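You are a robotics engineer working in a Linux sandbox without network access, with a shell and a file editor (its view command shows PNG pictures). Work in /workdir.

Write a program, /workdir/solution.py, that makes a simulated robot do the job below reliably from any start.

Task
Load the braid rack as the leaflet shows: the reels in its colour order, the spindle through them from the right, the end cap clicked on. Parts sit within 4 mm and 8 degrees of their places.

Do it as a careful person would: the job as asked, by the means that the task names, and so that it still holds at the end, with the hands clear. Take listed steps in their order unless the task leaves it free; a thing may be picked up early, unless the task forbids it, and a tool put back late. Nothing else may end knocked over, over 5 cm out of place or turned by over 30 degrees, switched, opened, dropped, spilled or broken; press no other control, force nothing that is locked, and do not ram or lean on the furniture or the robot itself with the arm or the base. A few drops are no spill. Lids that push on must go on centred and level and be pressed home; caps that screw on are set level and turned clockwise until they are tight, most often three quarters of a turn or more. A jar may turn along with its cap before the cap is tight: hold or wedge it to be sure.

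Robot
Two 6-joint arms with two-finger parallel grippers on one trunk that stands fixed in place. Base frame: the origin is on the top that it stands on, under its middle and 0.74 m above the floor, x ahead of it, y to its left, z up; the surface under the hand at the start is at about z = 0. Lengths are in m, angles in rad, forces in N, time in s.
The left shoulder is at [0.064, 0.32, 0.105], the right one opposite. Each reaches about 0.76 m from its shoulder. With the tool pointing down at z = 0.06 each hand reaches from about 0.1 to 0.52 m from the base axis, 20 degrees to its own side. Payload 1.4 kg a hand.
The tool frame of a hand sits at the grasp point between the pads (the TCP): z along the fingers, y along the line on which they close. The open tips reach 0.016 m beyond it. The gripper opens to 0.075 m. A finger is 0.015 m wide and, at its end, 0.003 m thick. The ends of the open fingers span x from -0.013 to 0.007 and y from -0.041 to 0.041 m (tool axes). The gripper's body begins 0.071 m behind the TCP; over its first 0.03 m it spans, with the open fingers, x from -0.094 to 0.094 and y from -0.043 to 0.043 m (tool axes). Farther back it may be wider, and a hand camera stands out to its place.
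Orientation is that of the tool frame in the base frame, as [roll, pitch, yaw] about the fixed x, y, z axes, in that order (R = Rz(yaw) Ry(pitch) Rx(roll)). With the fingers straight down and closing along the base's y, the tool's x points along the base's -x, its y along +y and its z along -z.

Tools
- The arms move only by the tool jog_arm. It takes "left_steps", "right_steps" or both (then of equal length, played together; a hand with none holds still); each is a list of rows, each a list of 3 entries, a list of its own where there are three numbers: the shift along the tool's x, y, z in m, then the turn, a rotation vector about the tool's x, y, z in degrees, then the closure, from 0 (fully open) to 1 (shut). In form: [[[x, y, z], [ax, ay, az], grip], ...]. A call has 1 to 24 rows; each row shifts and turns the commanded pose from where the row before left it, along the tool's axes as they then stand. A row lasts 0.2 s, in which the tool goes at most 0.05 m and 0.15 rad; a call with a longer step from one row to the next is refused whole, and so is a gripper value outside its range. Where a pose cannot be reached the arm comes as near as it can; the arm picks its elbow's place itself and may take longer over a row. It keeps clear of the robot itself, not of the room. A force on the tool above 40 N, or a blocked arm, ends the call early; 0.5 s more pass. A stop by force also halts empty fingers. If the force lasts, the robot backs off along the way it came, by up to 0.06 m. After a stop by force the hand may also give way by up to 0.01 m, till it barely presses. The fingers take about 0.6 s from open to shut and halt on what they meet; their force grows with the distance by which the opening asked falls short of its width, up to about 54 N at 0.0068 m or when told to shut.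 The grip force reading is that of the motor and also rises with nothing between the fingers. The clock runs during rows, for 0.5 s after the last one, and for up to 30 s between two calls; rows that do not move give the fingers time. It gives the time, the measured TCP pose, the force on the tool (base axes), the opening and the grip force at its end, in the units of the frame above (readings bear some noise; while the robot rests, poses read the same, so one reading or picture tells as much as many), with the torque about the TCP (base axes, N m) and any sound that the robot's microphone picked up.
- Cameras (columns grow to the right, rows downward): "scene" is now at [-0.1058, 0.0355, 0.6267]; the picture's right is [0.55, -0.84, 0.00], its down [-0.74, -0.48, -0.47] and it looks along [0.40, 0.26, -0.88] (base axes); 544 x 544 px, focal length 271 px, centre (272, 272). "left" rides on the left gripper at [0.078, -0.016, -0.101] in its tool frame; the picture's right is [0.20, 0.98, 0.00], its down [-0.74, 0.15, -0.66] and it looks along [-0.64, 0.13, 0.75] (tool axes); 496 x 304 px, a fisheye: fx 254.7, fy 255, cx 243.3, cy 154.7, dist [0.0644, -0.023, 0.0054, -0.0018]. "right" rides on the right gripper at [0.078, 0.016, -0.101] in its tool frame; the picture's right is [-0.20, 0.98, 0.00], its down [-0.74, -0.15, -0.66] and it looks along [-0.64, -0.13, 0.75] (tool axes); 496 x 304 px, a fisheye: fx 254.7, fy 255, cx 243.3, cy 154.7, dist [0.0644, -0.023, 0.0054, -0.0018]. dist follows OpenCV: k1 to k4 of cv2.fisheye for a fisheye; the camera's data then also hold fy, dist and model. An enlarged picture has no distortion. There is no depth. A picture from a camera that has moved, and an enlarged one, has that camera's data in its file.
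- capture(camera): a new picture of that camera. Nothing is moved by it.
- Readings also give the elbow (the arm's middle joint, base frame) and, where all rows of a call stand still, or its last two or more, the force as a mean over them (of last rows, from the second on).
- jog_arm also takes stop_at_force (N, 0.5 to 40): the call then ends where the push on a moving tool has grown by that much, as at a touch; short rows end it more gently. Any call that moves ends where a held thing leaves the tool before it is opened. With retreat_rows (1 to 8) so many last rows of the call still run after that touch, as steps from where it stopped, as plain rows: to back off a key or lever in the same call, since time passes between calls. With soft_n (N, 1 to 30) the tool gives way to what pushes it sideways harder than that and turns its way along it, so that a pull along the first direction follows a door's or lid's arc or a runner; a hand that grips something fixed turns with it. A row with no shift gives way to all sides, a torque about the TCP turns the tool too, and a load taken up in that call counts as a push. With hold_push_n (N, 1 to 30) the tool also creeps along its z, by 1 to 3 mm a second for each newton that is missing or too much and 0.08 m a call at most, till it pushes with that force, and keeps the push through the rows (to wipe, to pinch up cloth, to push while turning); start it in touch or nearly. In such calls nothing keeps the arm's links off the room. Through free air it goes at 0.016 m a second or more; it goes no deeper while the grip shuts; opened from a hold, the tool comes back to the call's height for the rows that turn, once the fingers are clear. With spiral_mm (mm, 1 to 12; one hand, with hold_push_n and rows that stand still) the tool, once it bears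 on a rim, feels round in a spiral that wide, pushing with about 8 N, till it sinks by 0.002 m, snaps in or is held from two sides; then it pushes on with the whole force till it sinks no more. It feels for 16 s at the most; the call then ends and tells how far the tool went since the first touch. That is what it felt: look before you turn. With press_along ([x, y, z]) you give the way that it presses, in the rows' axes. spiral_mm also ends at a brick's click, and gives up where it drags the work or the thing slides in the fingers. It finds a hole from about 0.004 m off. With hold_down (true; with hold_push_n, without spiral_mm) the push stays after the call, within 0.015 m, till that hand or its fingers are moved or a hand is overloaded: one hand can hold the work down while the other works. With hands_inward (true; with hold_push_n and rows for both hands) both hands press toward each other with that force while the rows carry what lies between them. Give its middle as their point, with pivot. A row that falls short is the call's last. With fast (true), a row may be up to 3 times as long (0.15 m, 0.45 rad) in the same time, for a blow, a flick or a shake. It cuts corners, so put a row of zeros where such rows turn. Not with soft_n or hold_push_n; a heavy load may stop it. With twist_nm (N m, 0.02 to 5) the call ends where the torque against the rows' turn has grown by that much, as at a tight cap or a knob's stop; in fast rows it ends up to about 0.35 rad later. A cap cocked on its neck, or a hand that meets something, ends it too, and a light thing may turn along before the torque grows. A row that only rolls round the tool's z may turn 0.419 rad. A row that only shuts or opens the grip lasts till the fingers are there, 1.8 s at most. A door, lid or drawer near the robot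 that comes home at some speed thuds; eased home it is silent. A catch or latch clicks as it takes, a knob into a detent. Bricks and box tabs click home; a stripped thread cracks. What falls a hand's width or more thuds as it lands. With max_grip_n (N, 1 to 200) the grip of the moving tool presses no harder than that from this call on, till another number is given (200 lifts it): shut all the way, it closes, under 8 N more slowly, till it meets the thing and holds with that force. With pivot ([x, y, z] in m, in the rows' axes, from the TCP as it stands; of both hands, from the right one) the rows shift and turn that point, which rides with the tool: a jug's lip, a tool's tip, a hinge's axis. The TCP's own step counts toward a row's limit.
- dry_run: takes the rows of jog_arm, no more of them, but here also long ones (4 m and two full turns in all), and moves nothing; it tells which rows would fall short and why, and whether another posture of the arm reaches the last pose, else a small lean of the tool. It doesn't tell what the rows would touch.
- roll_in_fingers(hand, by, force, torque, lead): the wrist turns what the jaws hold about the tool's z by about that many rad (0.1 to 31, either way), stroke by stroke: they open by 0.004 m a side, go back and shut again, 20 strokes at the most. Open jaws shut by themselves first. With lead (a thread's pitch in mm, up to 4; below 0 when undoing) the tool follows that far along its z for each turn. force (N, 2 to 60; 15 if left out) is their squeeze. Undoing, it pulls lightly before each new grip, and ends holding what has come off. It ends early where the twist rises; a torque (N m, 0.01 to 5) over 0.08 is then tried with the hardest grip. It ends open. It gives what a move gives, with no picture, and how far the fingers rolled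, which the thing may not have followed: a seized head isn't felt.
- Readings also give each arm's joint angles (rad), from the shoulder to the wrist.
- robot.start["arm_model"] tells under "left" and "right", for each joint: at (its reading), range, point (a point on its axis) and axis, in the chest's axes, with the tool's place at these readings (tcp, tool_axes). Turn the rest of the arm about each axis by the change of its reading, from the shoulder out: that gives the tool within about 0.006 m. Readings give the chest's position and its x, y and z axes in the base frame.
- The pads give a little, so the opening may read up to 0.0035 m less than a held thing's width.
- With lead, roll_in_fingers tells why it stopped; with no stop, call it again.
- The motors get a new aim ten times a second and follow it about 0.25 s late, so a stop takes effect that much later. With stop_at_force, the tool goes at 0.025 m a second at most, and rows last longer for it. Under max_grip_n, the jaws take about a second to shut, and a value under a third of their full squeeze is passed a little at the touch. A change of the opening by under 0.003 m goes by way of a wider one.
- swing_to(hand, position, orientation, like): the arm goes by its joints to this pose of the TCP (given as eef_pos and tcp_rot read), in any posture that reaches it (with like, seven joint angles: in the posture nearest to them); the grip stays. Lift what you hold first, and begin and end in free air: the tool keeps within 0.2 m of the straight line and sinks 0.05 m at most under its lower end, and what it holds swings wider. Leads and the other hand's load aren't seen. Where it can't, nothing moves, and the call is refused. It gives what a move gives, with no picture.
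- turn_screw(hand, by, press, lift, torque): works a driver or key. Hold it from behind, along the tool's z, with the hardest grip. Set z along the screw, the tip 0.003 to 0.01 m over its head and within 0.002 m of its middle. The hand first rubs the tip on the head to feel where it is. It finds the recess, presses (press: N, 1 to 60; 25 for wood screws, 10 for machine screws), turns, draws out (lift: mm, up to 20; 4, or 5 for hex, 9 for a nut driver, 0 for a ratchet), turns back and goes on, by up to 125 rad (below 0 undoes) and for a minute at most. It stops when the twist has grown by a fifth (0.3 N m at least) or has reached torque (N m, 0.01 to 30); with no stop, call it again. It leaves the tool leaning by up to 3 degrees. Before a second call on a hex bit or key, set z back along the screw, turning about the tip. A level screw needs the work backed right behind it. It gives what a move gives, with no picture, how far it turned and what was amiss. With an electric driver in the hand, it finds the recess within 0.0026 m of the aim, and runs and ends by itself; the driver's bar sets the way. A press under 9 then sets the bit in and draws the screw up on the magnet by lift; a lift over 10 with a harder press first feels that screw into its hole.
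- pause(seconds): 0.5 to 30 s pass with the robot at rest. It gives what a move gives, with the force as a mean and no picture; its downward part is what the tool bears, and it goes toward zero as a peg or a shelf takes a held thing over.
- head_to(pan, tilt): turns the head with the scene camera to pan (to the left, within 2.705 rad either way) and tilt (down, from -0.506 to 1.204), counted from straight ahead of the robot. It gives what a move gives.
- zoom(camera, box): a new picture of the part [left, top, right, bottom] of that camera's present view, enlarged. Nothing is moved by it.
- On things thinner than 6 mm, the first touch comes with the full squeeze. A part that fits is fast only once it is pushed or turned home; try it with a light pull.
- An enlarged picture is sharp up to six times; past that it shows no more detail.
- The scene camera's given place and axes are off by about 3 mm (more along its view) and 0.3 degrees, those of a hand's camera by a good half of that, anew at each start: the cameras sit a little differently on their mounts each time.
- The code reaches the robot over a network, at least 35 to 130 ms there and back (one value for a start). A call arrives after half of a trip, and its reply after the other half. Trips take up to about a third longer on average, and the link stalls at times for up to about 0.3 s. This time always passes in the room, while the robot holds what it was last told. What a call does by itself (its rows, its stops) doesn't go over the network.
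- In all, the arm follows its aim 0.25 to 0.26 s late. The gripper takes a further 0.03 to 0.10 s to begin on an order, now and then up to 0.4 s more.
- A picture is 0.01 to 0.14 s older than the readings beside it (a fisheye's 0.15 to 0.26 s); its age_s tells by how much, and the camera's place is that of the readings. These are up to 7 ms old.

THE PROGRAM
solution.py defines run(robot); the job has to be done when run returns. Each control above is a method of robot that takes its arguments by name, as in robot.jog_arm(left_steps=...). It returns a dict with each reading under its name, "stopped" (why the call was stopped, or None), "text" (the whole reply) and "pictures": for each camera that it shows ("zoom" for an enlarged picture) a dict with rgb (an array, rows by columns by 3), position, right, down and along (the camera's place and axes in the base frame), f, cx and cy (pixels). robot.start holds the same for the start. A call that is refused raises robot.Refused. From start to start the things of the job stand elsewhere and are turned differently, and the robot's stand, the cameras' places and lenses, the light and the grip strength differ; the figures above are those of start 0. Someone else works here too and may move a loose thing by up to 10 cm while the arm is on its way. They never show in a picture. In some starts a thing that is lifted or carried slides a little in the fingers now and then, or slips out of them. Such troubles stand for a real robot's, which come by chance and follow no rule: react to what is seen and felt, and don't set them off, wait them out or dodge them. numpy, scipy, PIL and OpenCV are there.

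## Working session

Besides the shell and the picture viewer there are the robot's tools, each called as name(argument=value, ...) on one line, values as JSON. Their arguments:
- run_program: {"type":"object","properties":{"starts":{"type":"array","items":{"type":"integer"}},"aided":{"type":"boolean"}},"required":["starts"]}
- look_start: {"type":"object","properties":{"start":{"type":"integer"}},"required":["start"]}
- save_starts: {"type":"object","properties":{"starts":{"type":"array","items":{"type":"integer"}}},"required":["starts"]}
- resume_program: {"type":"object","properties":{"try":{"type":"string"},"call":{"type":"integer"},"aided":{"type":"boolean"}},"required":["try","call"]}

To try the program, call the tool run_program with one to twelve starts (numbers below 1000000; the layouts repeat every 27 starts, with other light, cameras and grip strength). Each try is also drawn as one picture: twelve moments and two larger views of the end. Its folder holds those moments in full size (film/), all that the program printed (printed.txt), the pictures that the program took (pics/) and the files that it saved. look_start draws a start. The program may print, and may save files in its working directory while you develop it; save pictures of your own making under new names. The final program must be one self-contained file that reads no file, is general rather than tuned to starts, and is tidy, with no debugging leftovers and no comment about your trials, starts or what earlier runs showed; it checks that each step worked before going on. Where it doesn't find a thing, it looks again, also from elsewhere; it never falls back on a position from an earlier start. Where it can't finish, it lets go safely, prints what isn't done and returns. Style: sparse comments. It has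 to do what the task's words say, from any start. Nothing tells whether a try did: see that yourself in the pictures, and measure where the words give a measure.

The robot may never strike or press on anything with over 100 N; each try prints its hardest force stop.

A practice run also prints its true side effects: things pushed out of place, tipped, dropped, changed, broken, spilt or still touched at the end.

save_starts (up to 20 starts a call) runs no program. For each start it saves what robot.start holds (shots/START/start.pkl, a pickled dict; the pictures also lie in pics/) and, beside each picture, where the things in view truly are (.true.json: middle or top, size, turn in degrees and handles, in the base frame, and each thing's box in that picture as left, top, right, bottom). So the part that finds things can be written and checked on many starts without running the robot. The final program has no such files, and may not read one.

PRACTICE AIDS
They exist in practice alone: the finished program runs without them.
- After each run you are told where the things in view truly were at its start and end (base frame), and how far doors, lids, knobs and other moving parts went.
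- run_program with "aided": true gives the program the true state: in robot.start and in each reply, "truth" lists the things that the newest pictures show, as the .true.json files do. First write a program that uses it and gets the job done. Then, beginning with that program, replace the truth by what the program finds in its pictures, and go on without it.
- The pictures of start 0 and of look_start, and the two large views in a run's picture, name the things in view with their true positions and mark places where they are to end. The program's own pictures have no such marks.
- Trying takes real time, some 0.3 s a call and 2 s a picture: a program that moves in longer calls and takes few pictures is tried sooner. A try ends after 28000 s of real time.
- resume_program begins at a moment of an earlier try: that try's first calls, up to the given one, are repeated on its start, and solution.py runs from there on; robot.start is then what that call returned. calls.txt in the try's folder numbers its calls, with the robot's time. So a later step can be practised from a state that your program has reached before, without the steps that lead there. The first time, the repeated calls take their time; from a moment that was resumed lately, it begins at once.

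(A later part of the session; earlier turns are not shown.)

```bash
cd /workdir; ls dev; wc -l dev/p*.py solution.py
```

```text
base0.py
base1.py
build.sh
cal1.pkl
cal1.py
cal2.py
cal3.py
cal3_1.pkl
cal3_2.pkl
cal3_3.pkl
cal4.py
e1.py
e2.py
e3.py
e4.py
e5.py
fr1.py
geo_cb.py
geo_f.py
geo_f2.py
geo_parts.py
geo_rack.py
geo_s.py
lg.sh
p1_geom.py
p2_vision.py
p3_arm.py
p4_find.py
p5_job.py
p9_debug.py
pts.py
rackT.pkl
sg.sh
sum.sh
t_k.py
t_knob.py
t_plan.py
t_reach.py
t_reach2.py
t_rev.py
t_sc.py
t_v.py
util.py
x1.py
x10.py
x11.py
x12.py
x13.py
x14.py
x15.py
x16.py
x17.py
x2.py
x3.py
x4.py
x5.py
x6.py
x7.py
x8.py
x9.py
   280 dev/p1_geom.py
   157 dev/p2_vision.py
   256 dev/p3_arm.py
    79 dev/p4_find.py
   676 dev/p5_job.py
   110 dev/p9_debug.py
    14 dev/pts.py
  1448 solution.py
  3020 total
```

```bash
cd /workdir; cat dev/p5_job.py
```

```text
# ---------------------------------------------------------------- the parts and how they are held

TIP, MOUTH = EY * SPINDLE_HALF, -EY * CAP_HALF
FLIP, ACROSS = frame(R=rot(EZ * np.pi)), frame(R=rot(EZ * np.pi / 2))
SPARE = 22 * MM


def grip_on(tilt, place=0.0, height=0.0):
    """The tool in a part's frame: jaws across its axis, camera on its -y side, fingers leaning toward +y."""
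    R = np.c_[-EY, -EX, -EZ] @ rot(-tilt * DEG * EY)
    return frame(EY * place + EZ * height - R @ PAD, R)


def makeshifts(place):
    """Grips, each with a cost, that serve to take up a part that lies badly and set it down again."""
    return [(10 + 0.02 * abs(tilt) + 0.1 * (abs(y) + z), side @ grip_on(tilt, (side[1, 1] * place + y) * MM, z * MM))
            for side in (np.eye(4), FLIP) for tilt in (-48, -42, -30, -15, 0, 15, 30, 42, 48)
            for y in (-4, 0, 4) for z in (0, 3)]


def width_of(name, grip):
    return 2 * REEL_HALF if abs(grip[1, 1]) > 0.7 else KINDS[name].width


def way_in(tool):
    """The side from which the open fingers come to a pose: as near to above as they can."""
    return unit(EZ - tool[:3, 1] * tool[2, 1])


def trace(*corners):
    return np.vstack([np.linspace(a, b, 14) for a, b in zip(corners, corners[1:])]) * MM


FINGER_INSIDE = trace((7, 2, -64), (6.7, 0, 16), (-5.9, 0, 16), (-42.5, 1.3, -28), (-94, 2, -62), (-94, 2, -76))
FINGER_OUTSIDE = trace((7, 23, -50), (6.7, 3, 16), (-5.9, 3, 16), (-42.5, 8, -28), (-94, 24, -62), (-94, 24, -76))
CAMERA_CASE = np.array(list(itertools.product((-21, 0, 21), (-21, 0, 21), (2, -23)))) * MM


def hand_points(arm, width):
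    """Points on the camera's case and on the fingers, as they hold a thing this wide and open round it."""
    inside, outside = FINGER_INSIDE + EY * (width / 2 - 1 * MM), FINGER_OUTSIDE + EY * (width + SPARE) / 2
    finger = np.vstack([inside, (inside + outside) / 2, outside])
    return np.vstack([finger, finger * (1, -1, 1), apply(arm.mount, CAMERA_CASE)])


def best_of(options, *reckonings, most=np.inf):
    """The cheapest of (cost, choice) pairs; the reckonings add to a cost and are made only where that matters."""
    best = None
    for cost, choice in sorted(options, key=lambda option: option[0]):
        for reckon in reckonings:
            cost += reckon(*choice) if cost < most else 0
        if cost < most:
            most, best = cost, choice
    return best


# patch: what it shows from above; heights, yaws, tilts: how it may lie, the usual first; doubt: of such a guess;
# least: the share of its edges that must show where it is expected; width, force, grips, makeshifts: how it is held;
# rest: what it is laid out on.
Kind = collections.namedtuple('Kind', 'shape patch heights yaws tilts doubt least width force grips makeshifts rest',
                              defaults=[None] * 6)
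KINDS = dict.fromkeys(COLOURS, Kind(
    REEL, (0.04, 0.04), (0.029, 0.013, 0.047, 0.066, 0.085), range(0, 180, 30), (0, 30, -30, 60, -60, 90),
    ((10, 10, 8), (2, 0.1, 12)), 0.55, 2 * REEL_RADIUS, 30,
    [(0.3 * abs(y) + 0.03 * abs(tilt - 10) + 0.4 * (z + 6), grip_on(tilt, y * MM, z * MM))
     for tilt in range(-3, 28, 3) for y in range(-4, 3) for z in (-6, -3, 0)],
    makeshifts(0) + [(10 + 0.1 * z, ACROSS @ grip_on(0, 0, z * MM)) for z in (6, 14)], RAILS))
KINDS['cap'] = Kind(
    CAP, (0.024, 0.024), (0.019, 0.046, 0.08), range(0, 360, 30), (0, 45, -45, 90, -90),
    (8, (2, 0.1, 12)), 0.4, 24 * MM, 200,
    [(0.3 * z, grip_on(-10, 2 * MM, z * MM)) for z in (0, 2, 3.5)], makeshifts(0), CAP_REST)
KINDS['spindle'] = Kind(
    SPINDLE, (0.008, 0.19), (0.022, 0.008, 0.045), (0, 180), (0, 7, -7),
    ((4, 14, 6), (2, 0.1, 2)), 0.3, 24 * MM, 200,
    [(0.5 * (z + 4), grip_on(28, 10 * MM - SPINDLE_HALF, z * MM)) for z in (-4, -2, 0, 2)],
    makeshifts(12 - SPINDLE_HALF / MM), SPINDLE_RESTS)
KINDS['rack'] = Kind(RACK, (0.09, 0.18), (0.025,), (0,), (0,), (7, (0.2, 0.2, 3)))


def stances(name, spot, yaw, eye, tumbled):
    """The poses in which a part may lie that shows, from the eye, at a spot, and the doubt of each."""
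    kind, count = KINDS[name], None if tumbled else 1
    places = [spot + (eye - spot) * (h - kind.heights[0]) / (eye - spot)[2] for h in kind.heights[:count]]
    turns = [rot(EZ * (yaw + a * DEG)) @ rot(EX * tilt * DEG)
             for tilt in kind.tilts[:count] for a in list(kind.yaws)[:1 if abs(tilt) == 90 else None]]
    middle = frame({'rack': -EZ * kind.heights[0], 'spindle': -EY * KNOB_LENGTH / 2}.get(name, 0))
    shift, (tilt, roll, turn) = kind.doubt
    return [frame(p, R) @ middle for p in places for R in turns], spread(shift, (turn if tumbled else tilt, roll, turn))


# ---------------------------------------------------------------- looking

LOOKOUTS = {'left': ((0.03, 0.2), (0.03, 0.32), (-0.07, 0.2), (-0.05, 0.36), (0.04, 0.08), (-0.07, 0.05),
                     (0.03, -0.05), (-0.05, -0.08)),
            'right': ((-0.05, -0.3), (0, -0.4), (0.05, -0.25), (-0.05, -0.15))}
STATIONS = {'left': ((-0.03, 0.115, 0), (0.03, 0.115, 20), (-0.08, 0.115, 10), (0, 0.125, 10)),
            'right': ((-0.11, 0.12, 25), (-0.19, 0.1, 25), (-0.15, 0.11, 15), (-0.22, 0.1, 35))}


class Bench:
    """What is known of the things on the board, and the ways to find it out."""

    def __init__(self, robot):
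        self.robot = robot
        self.left, self.right = Arm(robot, 'left'), Arm(robot, 'right')
        self.scene = View(robot.start['pictures']['scene'])
        self.parts, self.board, self.order = {}, {}, []

    @property
    def rack(self):
        return self.parts['rack']

    def other(self, arm):
        return self.right if arm is self.left else self.left

    def on_rack(self, y, z):
        return self.rack @ frame((0, y, z))

    def corners(self, *names):
        return np.vstack([apply(self.parts[n], KINDS[n].shape.corners()) for n in names])

    def screen(self, view, name):
        """Tells a view what may hide this part in it, and where its camera is now thought to be."""
        view.screens = [(KINDS[n].shape, T, 0.5 * MM) for n, T in self.parts.items() if n != name]
        for arm in (self.left, self.right):
            if view.source == arm.side:
                view.pose = arm.camera
            view.screens.append((hand_shape(arm.gap), arm.tool, (1.5 if view.source == arm.side else 3) * MM))
        return view

    def look_over(self, points, border=4):
        return zoom(self.robot, 'scene', self.scene.pixel(points), border, self.scene.rgb.shape)

    def see_rack(self, arm, view):
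        return arm.observe(self.screen(view, 'rack'), RACK, lambda _: self.rack, 0.35)

    def see_landmarks(self, arm):
        """Corrects an arm by the reel that lies best in its view."""
        eye = arm.camera
        aside = {n: between(unit(T[:3, 3] - eye[:3, 3]), unit(eye[:3, 2] - 0.7 * EZ))
                 for n, T in self.parts.items() if n in COLOURS}
        if aside and min(aside.values()) < 0.35:
            name = min(aside, key=aside.get)
            view = self.screen(arm.look(self.corners(name), 50), name).shrunk(0.6)
            arm.observe(view, REEL, lambda _: self.parts[name], 0.65, spread(2, 1.5))

    def see_held(self, arm, name, fresh=False):
        """Learns from one picture how a held part sits and where the hand is; tells which of the two showed."""
        self.parts[name] = arm.part
        view = self.screen(arm.look(self.corners(name, 'rack'), 8), name)
        for doubt, least in ((spread(1, (1, 0.1, 1)), 0.6), (spread((2, 4, 4), (8, 0.1, 2)), 0.45))[fresh:]:
            arm.carry(arm.part, doubt)
            held = arm.observe(view, KINDS[name].shape, arm.part_by, least)
            if held:
                break
        self.parts[name] = arm.part
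        placed = self.see_rack(arm, view)
        self.parts[name] = arm.part
        return held, placed

    def see_from_head(self, arm, name):
        """Corrects a small held part's height, which the hand's camera tells least well."""
        view = self.look_over(self.corners(name, 'rack'))
        fit = search(RACK, self.screen(view, 'rack'), [self.rack], spread((3, 3, 1), 0.3), 4, 2, 2)
        if fit.share > 0.5:
            view.pose = self.rack @ inv(fit.pose) @ view.pose
            arm.carry(arm.part, spread((0.3, 0.5, 2.5), (0.7, 0.1, 0.2)))
            arm.observe(self.screen(view, name), KINDS[name].shape, arm.part_by, 0.3)

    def measure(self, name, view, guesses, doubt, least=0.55):
        """Seeks a part near the guesses in a view and notes its pose; tells whether it was there."""
        shape, view = KINDS[name].shape, self.screen(view, name)
        if np.trace(doubt[:3, :3]) > (8 * MM) ** 2:
            coarse = view.shrunk(np.linalg.norm(guesses[0][:3, 3] - view.pose[:3, 3]) / view.f / (0.45 * MM))
            fit = search(shape, coarse, guesses, doubt, min(600 // len(guesses), 24), 10 + len(guesses) // 6)
            guesses, doubt = [fit.pose], spread(2, (1, 0.1, 2))
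        fit = search(shape, view, guesses, doubt)
        if fit.share < least or fit.support < 50 * least or self.off_colour(name, view, fit.pose):
            return False
        self.parts[name] = fit.pose
        return True

    def off_colour(self, name, view, pose):
        """Whether a view fails to show a reel's braid, or the spindle's knob, in its colour."""
        P, uv, _ = view.outline(KINDS[name].shape, pose)
        if name == 'spindle':
            name, uv = 'knob', uv[P[:, 1] < KNOB_LENGTH - SPINDLE_HALF]
        elif name not in COLOURS:
            return False
        if len(uv) < 5:
            return True
        tint = tints(sample(view.smooth, (uv[None] + uv.mean(0)) / 2)) - self.board[view.source]
        return likeness(tint, name).mean() < 0.25

    def overview(self, arm, level):
        """The tints, against the board's, that a camera shows on the cells of a level, and which cells it shows."""
        camera, eye = (arm.side, arm.camera[:3, 3]) if arm else ('scene', self.scene.pose[:3, 3])
        rgb = np.asarray(self.robot.capture(camera=camera)['pictures'][camera]['rgb'])

        def cells(height):
            X = TABLE + EZ * (level + height)
            uv = (arm or self.scene).pixel(X)
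            seen = ((uv > 0) & (uv < rgb.shape[1::-1])).all(-1) & (unit(eye - X)[..., 2] > 0.62)
            if arm:
                seen[seen] = ~hand_shape(arm.gap).hides(*(apply(inv(arm.tool), P) for P in (eye, X[seen])), 4 * MM)
            if 'rack' in self.parts:
                seen &= apply(inv(self.rack), X)[..., 0] < 0.17
            return tints(sample(rgb, uv)), seen
        tint, seen = cells(0)
        self.board[camera] = board_tint(tint[seen])
        return camera, eye, cells

    def seek(self, names, arm=None, tumbled=False):
        """Looks for parts with a hand's camera or the head's: by colour first, then by shape in a close view."""
        level = self.rack[2, 3] if 'rack' in self.parts else 0.01
        camera, eye, cells = self.overview(arm, level)
        for name in [n for n in names if n not in self.parts]:
            kind = KINDS[name]
            tint, seen = cells(kind.heights[0])
            for place, yaw in spots(likeness(tint - self.board[camera], name) * seen, *kind.patch):
                guesses, doubt = stances(name, place + EZ * (level + kind.heights[0]), yaw, eye, tumbled)
                points = np.vstack([apply(T, kind.shape.corners()) for T in guesses])
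                if self.measure(name, arm.look(points, 15) if arm else self.look_over(points, 6), guesses, doubt):
                    break
        return all(n in self.parts for n in names)

    def survey(self, arm, names, tumbled=False, by_head=True):
        """Finds parts from the head or from where the hand is, else from above the board, stretch by stretch."""
        arm.grip = 0.0
        if by_head and self.seek(names, None, tumbled) or self.seek(names, arm, tumbled):
            return True
        for k, (x, y) in enumerate(LOOKOUTS[arm.side]):
            arm.travel(self.rack @ frame((x, y, 0.115)) @ grip_on(0))
            self.see_landmarks(arm)
            if self.seek(names, arm, tumbled) or by_head and k % 3 == 1 and self.seek(names, None, tumbled):
                return True
        return False

    def glances(self):
        """Turns the head about, for as long as the caller asks for another view."""
        pan, tilt = self.robot.start['head pan, tilt']
        yield
        for turn, nod in ((0.5, 0), (-0.5, 0), (0, -0.3), (0, 0)):
            self.robot.head_to(pan=pan + turn, tilt=tilt + nod)
            self.scene = View(self.robot.capture(camera='scene')['pictures']['scene'])
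            yield

    def find_rack(self):
        if not any(self.seek(['rack']) for _ in self.glances()):
            raise Trouble('the rack was not found')

    def check_rack(self):
        old = self.parts.pop('rack')
        if self.seek(['rack']) and np.linalg.norm(offset(old, self.rack)[:3]) > 6 * MM:
            raise Trouble('the rack has moved')
        self.parts['rack'] = old

    def read_leaflet(self):
        for _ in self.glances():
            places = printed_places(tints(self.scene.smooth) - self.board['scene'])
            for uv in sorted(places, key=lambda p: np.linalg.norm(p - self.scene.pixel(self.rack[:3, 3]))):
                view = zoom(self.robot, 'scene', uv[None], 0.18 * self.scene.size, self.scene.rgb.shape)
                rows = colour_rows(tints(view.smooth) - self.board['scene'])
                if rows and all(row == rows[0] for row in rows):
                    self.order = rows[0]
                    return
        raise Trouble('the leaflet could not be read')

    def calibrate(self, arm):
        """Shows a hand's camera the rack from two places, and its own fingers."""
        sightings = 0
        for y, z, tilt in STATIONS[arm.side]:
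            arm.travel(self.on_rack(y, z) @ grip_on(tilt))
            sightings += self.see_rack(arm, arm.look(self.corners('rack')))
            if sightings == 2:
                hand = hand_shape(arm.gap)
                arm.observe(arm.look(apply(arm.tool, hand.creases[:, :3])), hand, arm.tool_by)
                self.overview(arm, self.rack[2, 3])
                return
        raise Trouble('the %s hand does not see the rack' % arm.side)


# ---------------------------------------------------------------- handling

class Handler(Bench):
    """Takes parts up, carries them, pushes them along and sets them down."""

    def __init__(self, robot):
        super().__init__(robot)
        self.goal, self.failures, self.bumps, self.rests = None, 0, [], {}

    def room(self, name, points):
        others = [(KINDS[n].shape, T) for n, T in self.parts.items() if n != name]
        rests = [(KINDS[n].rest, T) for n, T in self.rests.items()]
        return min(shape.distance(apply(inv(T), points)) for shape, T in others + rests)

    def crowding(self, arm, name, pose, grip):
        """The cost of the hand's want of room, if it held a part by this grip at this pose, came there and left."""
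< truncated lines 301-374 >
...ide=5 * MM, steer=0.0):
        """Pushes a part along a way toward a pose, in short steps, till it is blocked; tells how far it fell short."""
        usual = np.clip(arm.lag(way), 1 * MM, 3 * MM)
        for step in range(40):
            short = way @ (pose[:3, 3] - arm.part[:3, 3])
            if short < 1.5 * MM or arm.lag(way) > usual + 7 * MM or -way @ arm.force > BLOCKED:
                break
            x = offset(arm.tool, arm.tool_for(shifted(pose, -short * way)))
            x[:3] *= max(0, 1 - 0.7 * MM / np.linalg.norm(x[:3]))
            arm.play([shifted(nudged(arm.command, steer * x), way * min(short + 1 * MM, stride))], 0.006)
            if steer and step % 3 == 1:
                self.check_hold(arm, name)
        if arm.lag(way) > usual + 3 * MM:
            arm.play([shifted(arm.command, way * (usual + 2 * MM - arm.lag(way)))])
        return short

    def draw_out(self, arm, name):
        """Draws a held spindle out of the rack's holes, or the cap off its tip, if it is there."""
        end, mouth, way = (TIP, RACK_HALF, -1) if name == 'spindle' else (MOUTH, RACK_HALF + 15 * MM, 1)
        x, y, z = apply(inv(self.on_rack(0, AXIS_HEIGHT)) @ arm.part, end)
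        depth = mouth + 8 * MM - way * y
        if name not in COLOURS and np.hypot(x, z) < 7 * MM and depth > 0:
            way = way * self.rack[:3, 1]
            if self.slide(arm, name, shifted(arm.part, depth * way), way, 8 * MM) > 6 * MM:
                raise Trouble('it is stuck')

    def pick(self, arm, name, turn, grip):
        kind, width, goal = KINDS[name], width_of(name, grip), self.parts[name] @ turn @ grip
        arm.grip = 1 - (width + SPARE) / OPEN
        self.bumps.append(goal)
        self.go_over(arm, shifted(goal, 0.025 * way_in(goal)), name, 0.025)
        for height, doubt in ((0.025, spread((8, 8, 6), (3, 0.1, 4))), (0, spread(2, (1, 0.1, 1.5)))):
            view = arm.look(self.corners(name), 25)
            seen = self.measure(name, view, [self.parts[name]], doubt, kind.least * (1 if height else 0.8))
            if not seen and (height or len(view.outline(kind.shape, self.parts[name])[0]) > 60):
                raise Trouble('it is not where it was')
            goal = shifted(self.parts[name] @ turn @ grip, height * way_in(goal))
            arm.move(goal, stop_at_force=18)
            arm.settle(goal, 1.5 * MM, PAD)
        arm.set_grip(0, max_grip_n=kind.force)
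        self.parts[name] = self.parts[name] @ turn
        arm.carry(self.parts[name], spread(2, 2))
        if abs(arm.gap - width) > 4 * MM:
            arm.set_grip(width + SPARE)
            raise Trouble('the grip missed it')
        self.bumps.clear()
        self.draw_out(arm, name)

    def check_hold(self, arm, name, fresh=False):
        """Looks whether the part still sits in the fingers so that it can be brought to its goal."""
        held, placed = self.see_held(arm, name, fresh)
        if not arm.holds or fresh and not held:
            raise Trouble('it does not show in the hand')
        grip = inv(arm.part) @ arm.tool
        if self.crowding(arm, name, self.goal, grip) + self.strain(arm, self.goal @ grip) > 17 + 3 * self.failures:
            raise Trouble('it has shifted in the fingers')
        if fresh and not placed:
            self.check_rack()

    def fetch(self, arm, name, goal, over):
        """Takes a part up by a grip that suits its goal and carries it over a pose."""
        turn, grip, suits = self.plan(arm, name, goal)
        self.pick(arm, name, turn, grip)
        if not suits:
            raise Trouble('it lies badly')
        self.goal = goal
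        self.go_over(arm, arm.tool_for(over), name)
        self.check_hold(arm, name, True)

    def put_down(self, arm, name):
        """Lays a held part on the board, turned so that it can be gripped well."""
        self.draw_out(arm, name)
        self.rise(arm, name)
        self.see_held(arm, name, True)
        kind, grip = KINDS[name], inv(arm.part) @ arm.tool
        usual, sides = min(kind.grips, key=lambda g: g[0])[1], (np.eye(4), FLIP)[:1 + (name in COLOURS)]
        pose, = best_of([(abs(yaw) / 100 + away, (self.depot(name, away, yaw),))
                         for yaw in range(-180, 180, 15) for away in (0.22, 0.28)],
                        lambda T: self.crowding(arm, name, T, grip) + self.strain(arm, T @ grip),
                        lambda T: max(15 - self.room(name, apply(T, kind.shape.creases[:, :3])) / MM, 0),
                        lambda T: min(self.crowding(arm, name, T @ side, usual) + self.strain(arm, T @ side @ usual)
                                      for side in sides),
                        lambda T: self.hindrance(arm, name, T @ grip))
        self.bumps.append(pose @ grip)
        self.go_over(arm, arm.tool_for(pose), name)
        self.see_held(arm, name)
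        self.bring(arm, raised(pose, 0.02), 2 * MM)
        if self.slide(arm, name, raised(pose, -6 * MM), -EZ, 3 * MM) > 16 * MM:
            raise Trouble('it does not reach the board')
        self.bumps.clear()
        self.parts[name] = arm.part

    def let_go(self, arm, name):
        """Empties a hand safely and lifts it clear."""
        arm.play([arm.command])
        if arm.holds and not arm.clicked:
            self.put_down(arm, name)
        self.release(arm, name)


# ---------------------------------------------------------------- the job

AIMS = np.array([(0, 0, 0), (0, 0, 0), (0, 0, -2), (0, 0, 2), (2, 0, 0), (-2, 0, 0)]) * MM


def label(name):
    return 'the %s reel' % name if name in COLOURS else 'the ' + name


class Job(Handler):
    """The steps of the job, each checked, and tried again where it fails."""

    def __init__(self, robot):
        super().__init__(robot)
        self.in_hand = None
        self.undone = [*COLOURS, 'spindle', 'cap']

    def sits_at(self, name, pose, within):
        """Whether a part was last seen this near a pose; a reel may lie either way round."""
        T = self.parts[name]
        cosine = T[:3, 1] @ pose[:3, 1]
        return (np.linalg.norm(T[:3, 3] - pose[:3, 3]) < within
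                and (abs(cosine) if name in COLOURS else cosine) > np.cos(8 * DEG))

    def confirm(self, arm, name, pose, within):
        """Lets go of a part and looks whether it stays at its place."""
        self.parts[name] = pose
        self.release(arm, name)
        view = arm.look(self.corners(name, 'rack'), 8)
        self.see_rack(arm, view)
        if not (self.measure(name, view, [pose], spread(2, (3, 0.1, 3)), KINDS[name].least)
                and self.sits_at(name, pose, within)):
            raise Trouble('it is not seen in its place')

    def load_reel(self, arm, colour):
        pocket = self.order.index(colour)
        seat = self.on_rack((2 - pocket) * POCKET_PITCH, AXIS_HEIGHT)
        if self.sits_at(colour, seat, 6 * MM):
            return
        aside, middle = (along(seat, y * MM) for y in {0: (-4, 0.5), 4: (2, -0.5)}.get(pocket, (-2, 0)))
        self.fetch(arm, colour, seat, aside)
        self.bring(arm, raised(aside, 0.055), 1.5 * MM)
        self.check_hold(arm, colour)
        if self.slide(arm, colour, raised(aside, 0.022), -EZ, 8 * MM, 0.5) > 6 * MM:
            raise Trouble('something is in its way')
        for y in (0, 0, 2, -2):
            self.bring(arm, raised(along(middle, y * MM), 0.0205), 0.8 * MM)
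            self.check_hold(arm, colour)
            if self.slide(arm, colour, raised(along(middle, y * MM), 0.5 * MM), -EZ, 3.5 * MM, 0.5) < 8 * MM:
                return self.confirm(arm, colour, seat, 6 * MM)
        raise Trouble('it does not go into its pocket')

    def approach(self, arm, name, touch, end):
        """Brings a held part's leading end, by sight, in line with where it would touch, and 5 mm short of that."""
        way = unit(touch[:3, :3] @ end)
        self.bring(arm, shifted(touch, -0.016 * way), 1.5 * MM)
        self.check_hold(arm, name)
        self.slide(arm, name, shifted(touch, -0.005 * way), way, 10 * MM, 0.5)
        for step in range(6):
            if step % 2 == 0:
                self.check_hold(arm, name)
                if name == 'cap':
                    self.see_from_head(arm, name)
            miss = apply(touch, end) - apply(arm.part, end)
            miss -= way * (way @ miss)
            if np.linalg.norm(miss) > 0.9 * MM:
                arm.nudge(0.8 * miss, apply(inv(arm.tool) @ arm.part, end))
            elif step % 2 == 0:
                return

    def thread_spindle(self, arm, name):
        """Pushes the spindle through the rack as far as the fingers on its knob have room."""
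        way, through = self.rack[:3, 1], self.on_rack(SPINDLE_HOME - 5 * MM, AXIS_HEIGHT)
        if self.sits_at(name, through, 7 * MM):
            return
        entry, hole = (self.on_rack(-y, AXIS_HEIGHT + 0.5 * MM) for y in (RACK_HALF + SPINDLE_HALF, RACK_INSIDE))
        self.fetch(arm, name, through, along(entry, -0.02))
        for aim in AIMS:
            self.approach(arm, name, entry @ frame(aim), TIP)
            if self.slide(arm, name, along(entry, 0.01), way) < 4 * MM:
                break
        else:
            raise Trouble('it does not enter the rack')
        for aim in AIMS[1:]:
            lean = hole @ frame(R=rot(np.cross(EY, aim) / RACK_INSIDE / 1.5)) @ inv(hole)
            legs = ((lean @ along(through, -0.029), lean[:3, :3] @ way, 10 * MM, 0.5),
                    (along(through, -0.015), way, 4 * MM), (through, way, 7 * MM, 0.5))
            if all(self.slide(arm, name, *leg) < 4 * MM for leg in legs):
                return self.confirm(arm, name, through, 7 * MM)
            self.slide(arm, name, along(arm.part, -0.02), -way)
        raise Trouble('it does not go through')

    def back_up_spindle(self):
        """Sets the right hand's shut fingers behind the knob."""
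        arm, stop = self.right, grip_on(36, -SPINDLE_HALF - 7 * MM, -3 * MM)
        behind = self.on_rack(SPINDLE_HOME - 0.022, AXIS_HEIGHT)
        arm.set_grip(0)
        self.go_over(arm, behind @ stop)
        arm.carry(arm.tool @ inv(stop), spread(0, 0))
        for height in (0.025, 0):
            self.see_rack(arm, arm.look(self.corners('rack')))
            self.bring(arm, raised(behind, height), 1.5 * MM)

    def span(self):
        """How far the held cap is from the middle of the spindle that the right hand backs."""
        return self.rack[:3, 1] @ (self.left.part[:3, 3] - self.right.part[:3, 3])

    def squeeze(self):
        """Presses cap and spindle together, harder and harder till the cap clicks, then eases off."""
        axis, before = self.rack[:3, 1], self.span()
        aims = {arm: arm.per_newton(way, arm.part[:3, 3]) for arm, way in ((self.left, -axis), (self.right, axis))}

        def push(*forces):
            follow(self.robot.jog_arm(**{arm.side + '_steps': arm.rows([aim(f) for f in forces], 0.05)
                                         for arm, aim in aims.items()}), *aims)
        for force in (4, 8, 11, 14, 16, 18, 20, 22):
            push(force, force, force)
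            if self.left.clicked or before - self.span() > 15 * MM:
                break
        push(*np.linspace(force, 0, 7)[1:], 0)

    def fit_cap(self, arm, name):
        way, home = self.rack[:3, 1], self.on_rack(CAP_HOME, AXIS_HEIGHT)
        touch, spindle = along(home, 13 * MM), self.on_rack(SPINDLE_HOME, AXIS_HEIGHT)
        if not arm.clicked:
            self.fetch(arm, name, home, along(touch, 0.016))
            self.back_up_spindle()
            for aim in AIMS:
                self.slide(self.right, 'spindle', along(spindle, 1 * MM), way)
                self.parts['spindle'] = spindle
                self.approach(arm, name, touch @ frame(aim), MOUTH)
                self.slide(arm, name, along(home, 2 * MM), -way)
                self.right.take(arm.reply)
                if self.span() < SPINDLE_HALF + 5 * MM and not arm.clicked:
                    self.squeeze()
                if arm.clicked or self.slide(arm, name, along(touch, 0.008), way) > 4 * MM:
                    break
            self.right.play([shifted(self.right.command, -0.015 * way)], 0.01)
        if not arm.clicked:
            raise Trouble('it was not heard to click on')
        self.confirm(arm, name, home, 5 * MM)

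    def find_again(self, arm, name):
        """Looks for a part where it was last, then all over the board."""
        last = self.parts.pop(name, None)
        if last is not None:
            points = apply(last, KINDS[name].shape.corners())
            if self.measure(name, arm.look(points, 25), [last], spread(8, (6, 0.1, 6))):
                return
        if not self.survey(arm, [name], self.failures > 0, self.failures % 3 < 2):
            raise Trouble('it was not found')

    def attempt(self, arm, name, step):
        """Does a step with one part; after a failure the part is set down, sought anew and tried again."""
        self.in_hand, self.failures, misses = (arm, name), 0, 0
        while True:
            try:
                self.park(self.other(arm))
                if self.failures:
                    self.let_go(arm, name)
                if self.failures or name not in self.parts:
                    self.find_again(arm, name)
                step(arm, name)
                return self.undone.remove(name)
            except (Trouble, self.robot.Refused) as trouble:
                self.failures += 1
                misses += name not in self.parts
                if self.failures == 10 or misses == 3:
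                    raise Trouble('%s: %s' % (label(name), trouble)) from trouble
                print('Starting over with %s: %s' % (label(name), trouble))

    def work(self):
        self.find_rack()
        self.read_leaflet()
        self.calibrate(self.right)
        self.survey(self.right, ['spindle'])
        self.park(self.right)
        self.calibrate(self.left)
        self.survey(self.left, [*COLOURS, 'cap'])
        self.rests = {n: axis_frame(T[:3, 3], T[:3, 1]) for n, T in self.parts.items() if n != 'rack'}
        for colour in self.order:
            self.attempt(self.left, colour, self.load_reel)
        self.attempt(self.right, 'spindle', self.thread_spindle)
        self.attempt(self.left, 'cap', self.fit_cap)

    def finish(self):
        """Leaves both hands empty and clear, whatever became of the job."""
        if self.in_hand is None:
            return
        arm, name = self.in_hand
        for step, *args in ((self.park, self.other(arm)), (self.let_go, arm, name), (self.release, arm, name),
                            (self.park, arm)):
            with contextlib.suppress(Trouble, self.robot.Refused):
                step(*args)


def run(robot):
    job = Job(robot)
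    try:
        job.work()
    except (Trouble, robot.Refused, np.linalg.LinAlgError) as trouble:
        print('Not done: %s (%s)' % (', '.join(map(label, job.undone)), trouble))
    job.finish()
```

```bash
cd /workdir; sed -n 296,380p dev/p5_job.py
```

```text
        rests = [(KINDS[n].rest, T) for n, T in self.rests.items()]
        return min(shape.distance(apply(inv(T), points)) for shape, T in others + rests)

    def crowding(self, arm, name, pose, grip):
        """The cost of the hand's want of room, if it held a part by this grip at this pose, came there and left."""
        tool = pose @ grip
        P, way = apply(tool, hand_points(arm, width_of(name, grip))), 0.025 * way_in(tool)
        swept = np.vstack([P + shift for shift in (0, way / 2, way, way + 0.018 * EZ, 0.018 * EZ, 0.036 * EZ)])
        floor = min(self.rack[2, 3], KINDS[name].shape.heights(pose).min())
        room = min(P[:, 2].min() - floor, self.room(name, swept)) / MM
        bumps = sum(np.abs(apply(tool - T, [0.04 * EY, -0.04 * EY])).max() < 8 * MM for T in self.bumps)
        toward_leaflet = apply(inv(self.rack), P)[:, 0].max() - 0.2
        return max(4 - room, 0) + 6 * max(1 - room, 0) + 8 * bumps + 100 * max(toward_leaflet, 0)

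    def strain(self, arm, tool):
        """The cost of the joints' want of leeway at and over this pose."""
        return 50 * max(0.05 - min(arm.solve(raised(tool, h))[1] for h in (0, 0.04)), 0)

    def hindrance(self, arm, name, tool):
        """The cost of the robot's being in its own way to this pose."""
        return 0 if arm.gets_to(raised(tool, self.clearance(arm, tool, name)), tool) else 50

    def depot(self, name, away, yaw=0):
        """A place for a part on the stretch of board that the spindle comes in over, which has to be clear."""
        return self.on_rack(-away, KINDS[name].width / 2) @ frame(R=rot(EZ * yaw * DEG))

    def plan(self, arm, name, goal):
        """How to turn a part's frame and how to grip it there, and whether that grip also suits the goal."""
        kind, pose = KINDS[name], self.parts[name]
        upright = inv(pose) @ axis_frame(pose[:3, 3], pose[:3, 1])
        turns = [upright @ side @ frame(R=rot(EY * roll * DEG)) for roll in range(0, 360, 15)
                 for side in (np.eye(4), FLIP)[:1 + (name in COLOURS)]]
        grips = [(cost + self.crowding(arm, name, there, grip), grip, there is goal)
                 for some, there in ((kind.grips, goal), (kind.makeshifts, self.depot(name, 1.0)))
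                 for cost, grip in some]
        options = [(cost + 6 * abs(tool[2, 1]), (turn, grip, suits)) for cost, grip, suits in grips
                   for turn in turns for tool in [pose @ turn @ grip] if tool[2, 2] < -0.55]
        choice = best_of(options, lambda turn, grip, suits: self.crowding(arm, name, pose @ turn, grip),
                         lambda turn, grip, suits: self.strain(arm, pose @ turn @ grip),
                         lambda turn, grip, suits: self.strain(arm, goal @ grip) if suits else 0,
                         lambda turn, grip, suits: self.hindrance(arm, name, pose @ turn @ grip), most=35)
        if choice is None:
            raise Trouble('the hand cannot get at it')
        return choice

    def clearance(self, arm, tool, name=None):
        """How much higher than this the hand, and the part that it holds, pass over everything."""
        low = apply(tool, hand_points(arm, arm.gap))[:, 2].min()
        if arm.holds and name:
            low = min(low, KINDS[name].shape.heights(tool @ inv(arm.tool) @ arm.part).min())
        top = max(KINDS[n].shape.heights(T).max() for n, T in self.parts.items() if n != name)
        return max(top + 0.012, self.rack[2, 3] + 0.09) - low

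    def rise(self, arm, name=None):
        height = self.clearance(arm, arm.tool, name)
        if height > 5 * MM:
            arm.move(raised(arm.tool, height))

    def go_over(self, arm, tool, name=None, least=0.0):
        self.rise(arm, name)
        arm.travel(raised(tool, max(self.clearance(arm, tool, name), least)))

    def park(self, arm):
        goal = self.on_rack(0.25 if arm is self.left else -0.62, 0.115) @ grip_on(0)
        if np.linalg.norm(offset(arm.tool, goal)[:3]) > 0.04:
            self.rise(arm)
            arm.travel(goal)

    def release(self, arm, name=None):
        if arm.grip == 1:
            arm.set_grip(arm.gap + SPARE)
        self.rise(arm, name)

    def bring(self, arm, pose, within):
        goal = arm.tool_for(pose)
        arm.move(goal, 0.015)
        arm.settle(goal, within, apply(inv(goal), pose[:3, 3]))

    def slide(self, arm, name, pose, way, stride=5 * MM, steer=0.0):
        """Pushes a part along a way toward a pose, in short steps, till it is blocked; tells how far it fell short."""
        usual = np.clip(arm.lag(way), 1 * MM, 3 * MM)
        for step in range(40):
            short = way @ (pose[:3, 3] - arm.part[:3, 3])
            if short < 1.5 * MM or arm.lag(way) > usual + 7 * MM or -way @ arm.force > BLOCKED:
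                break
```

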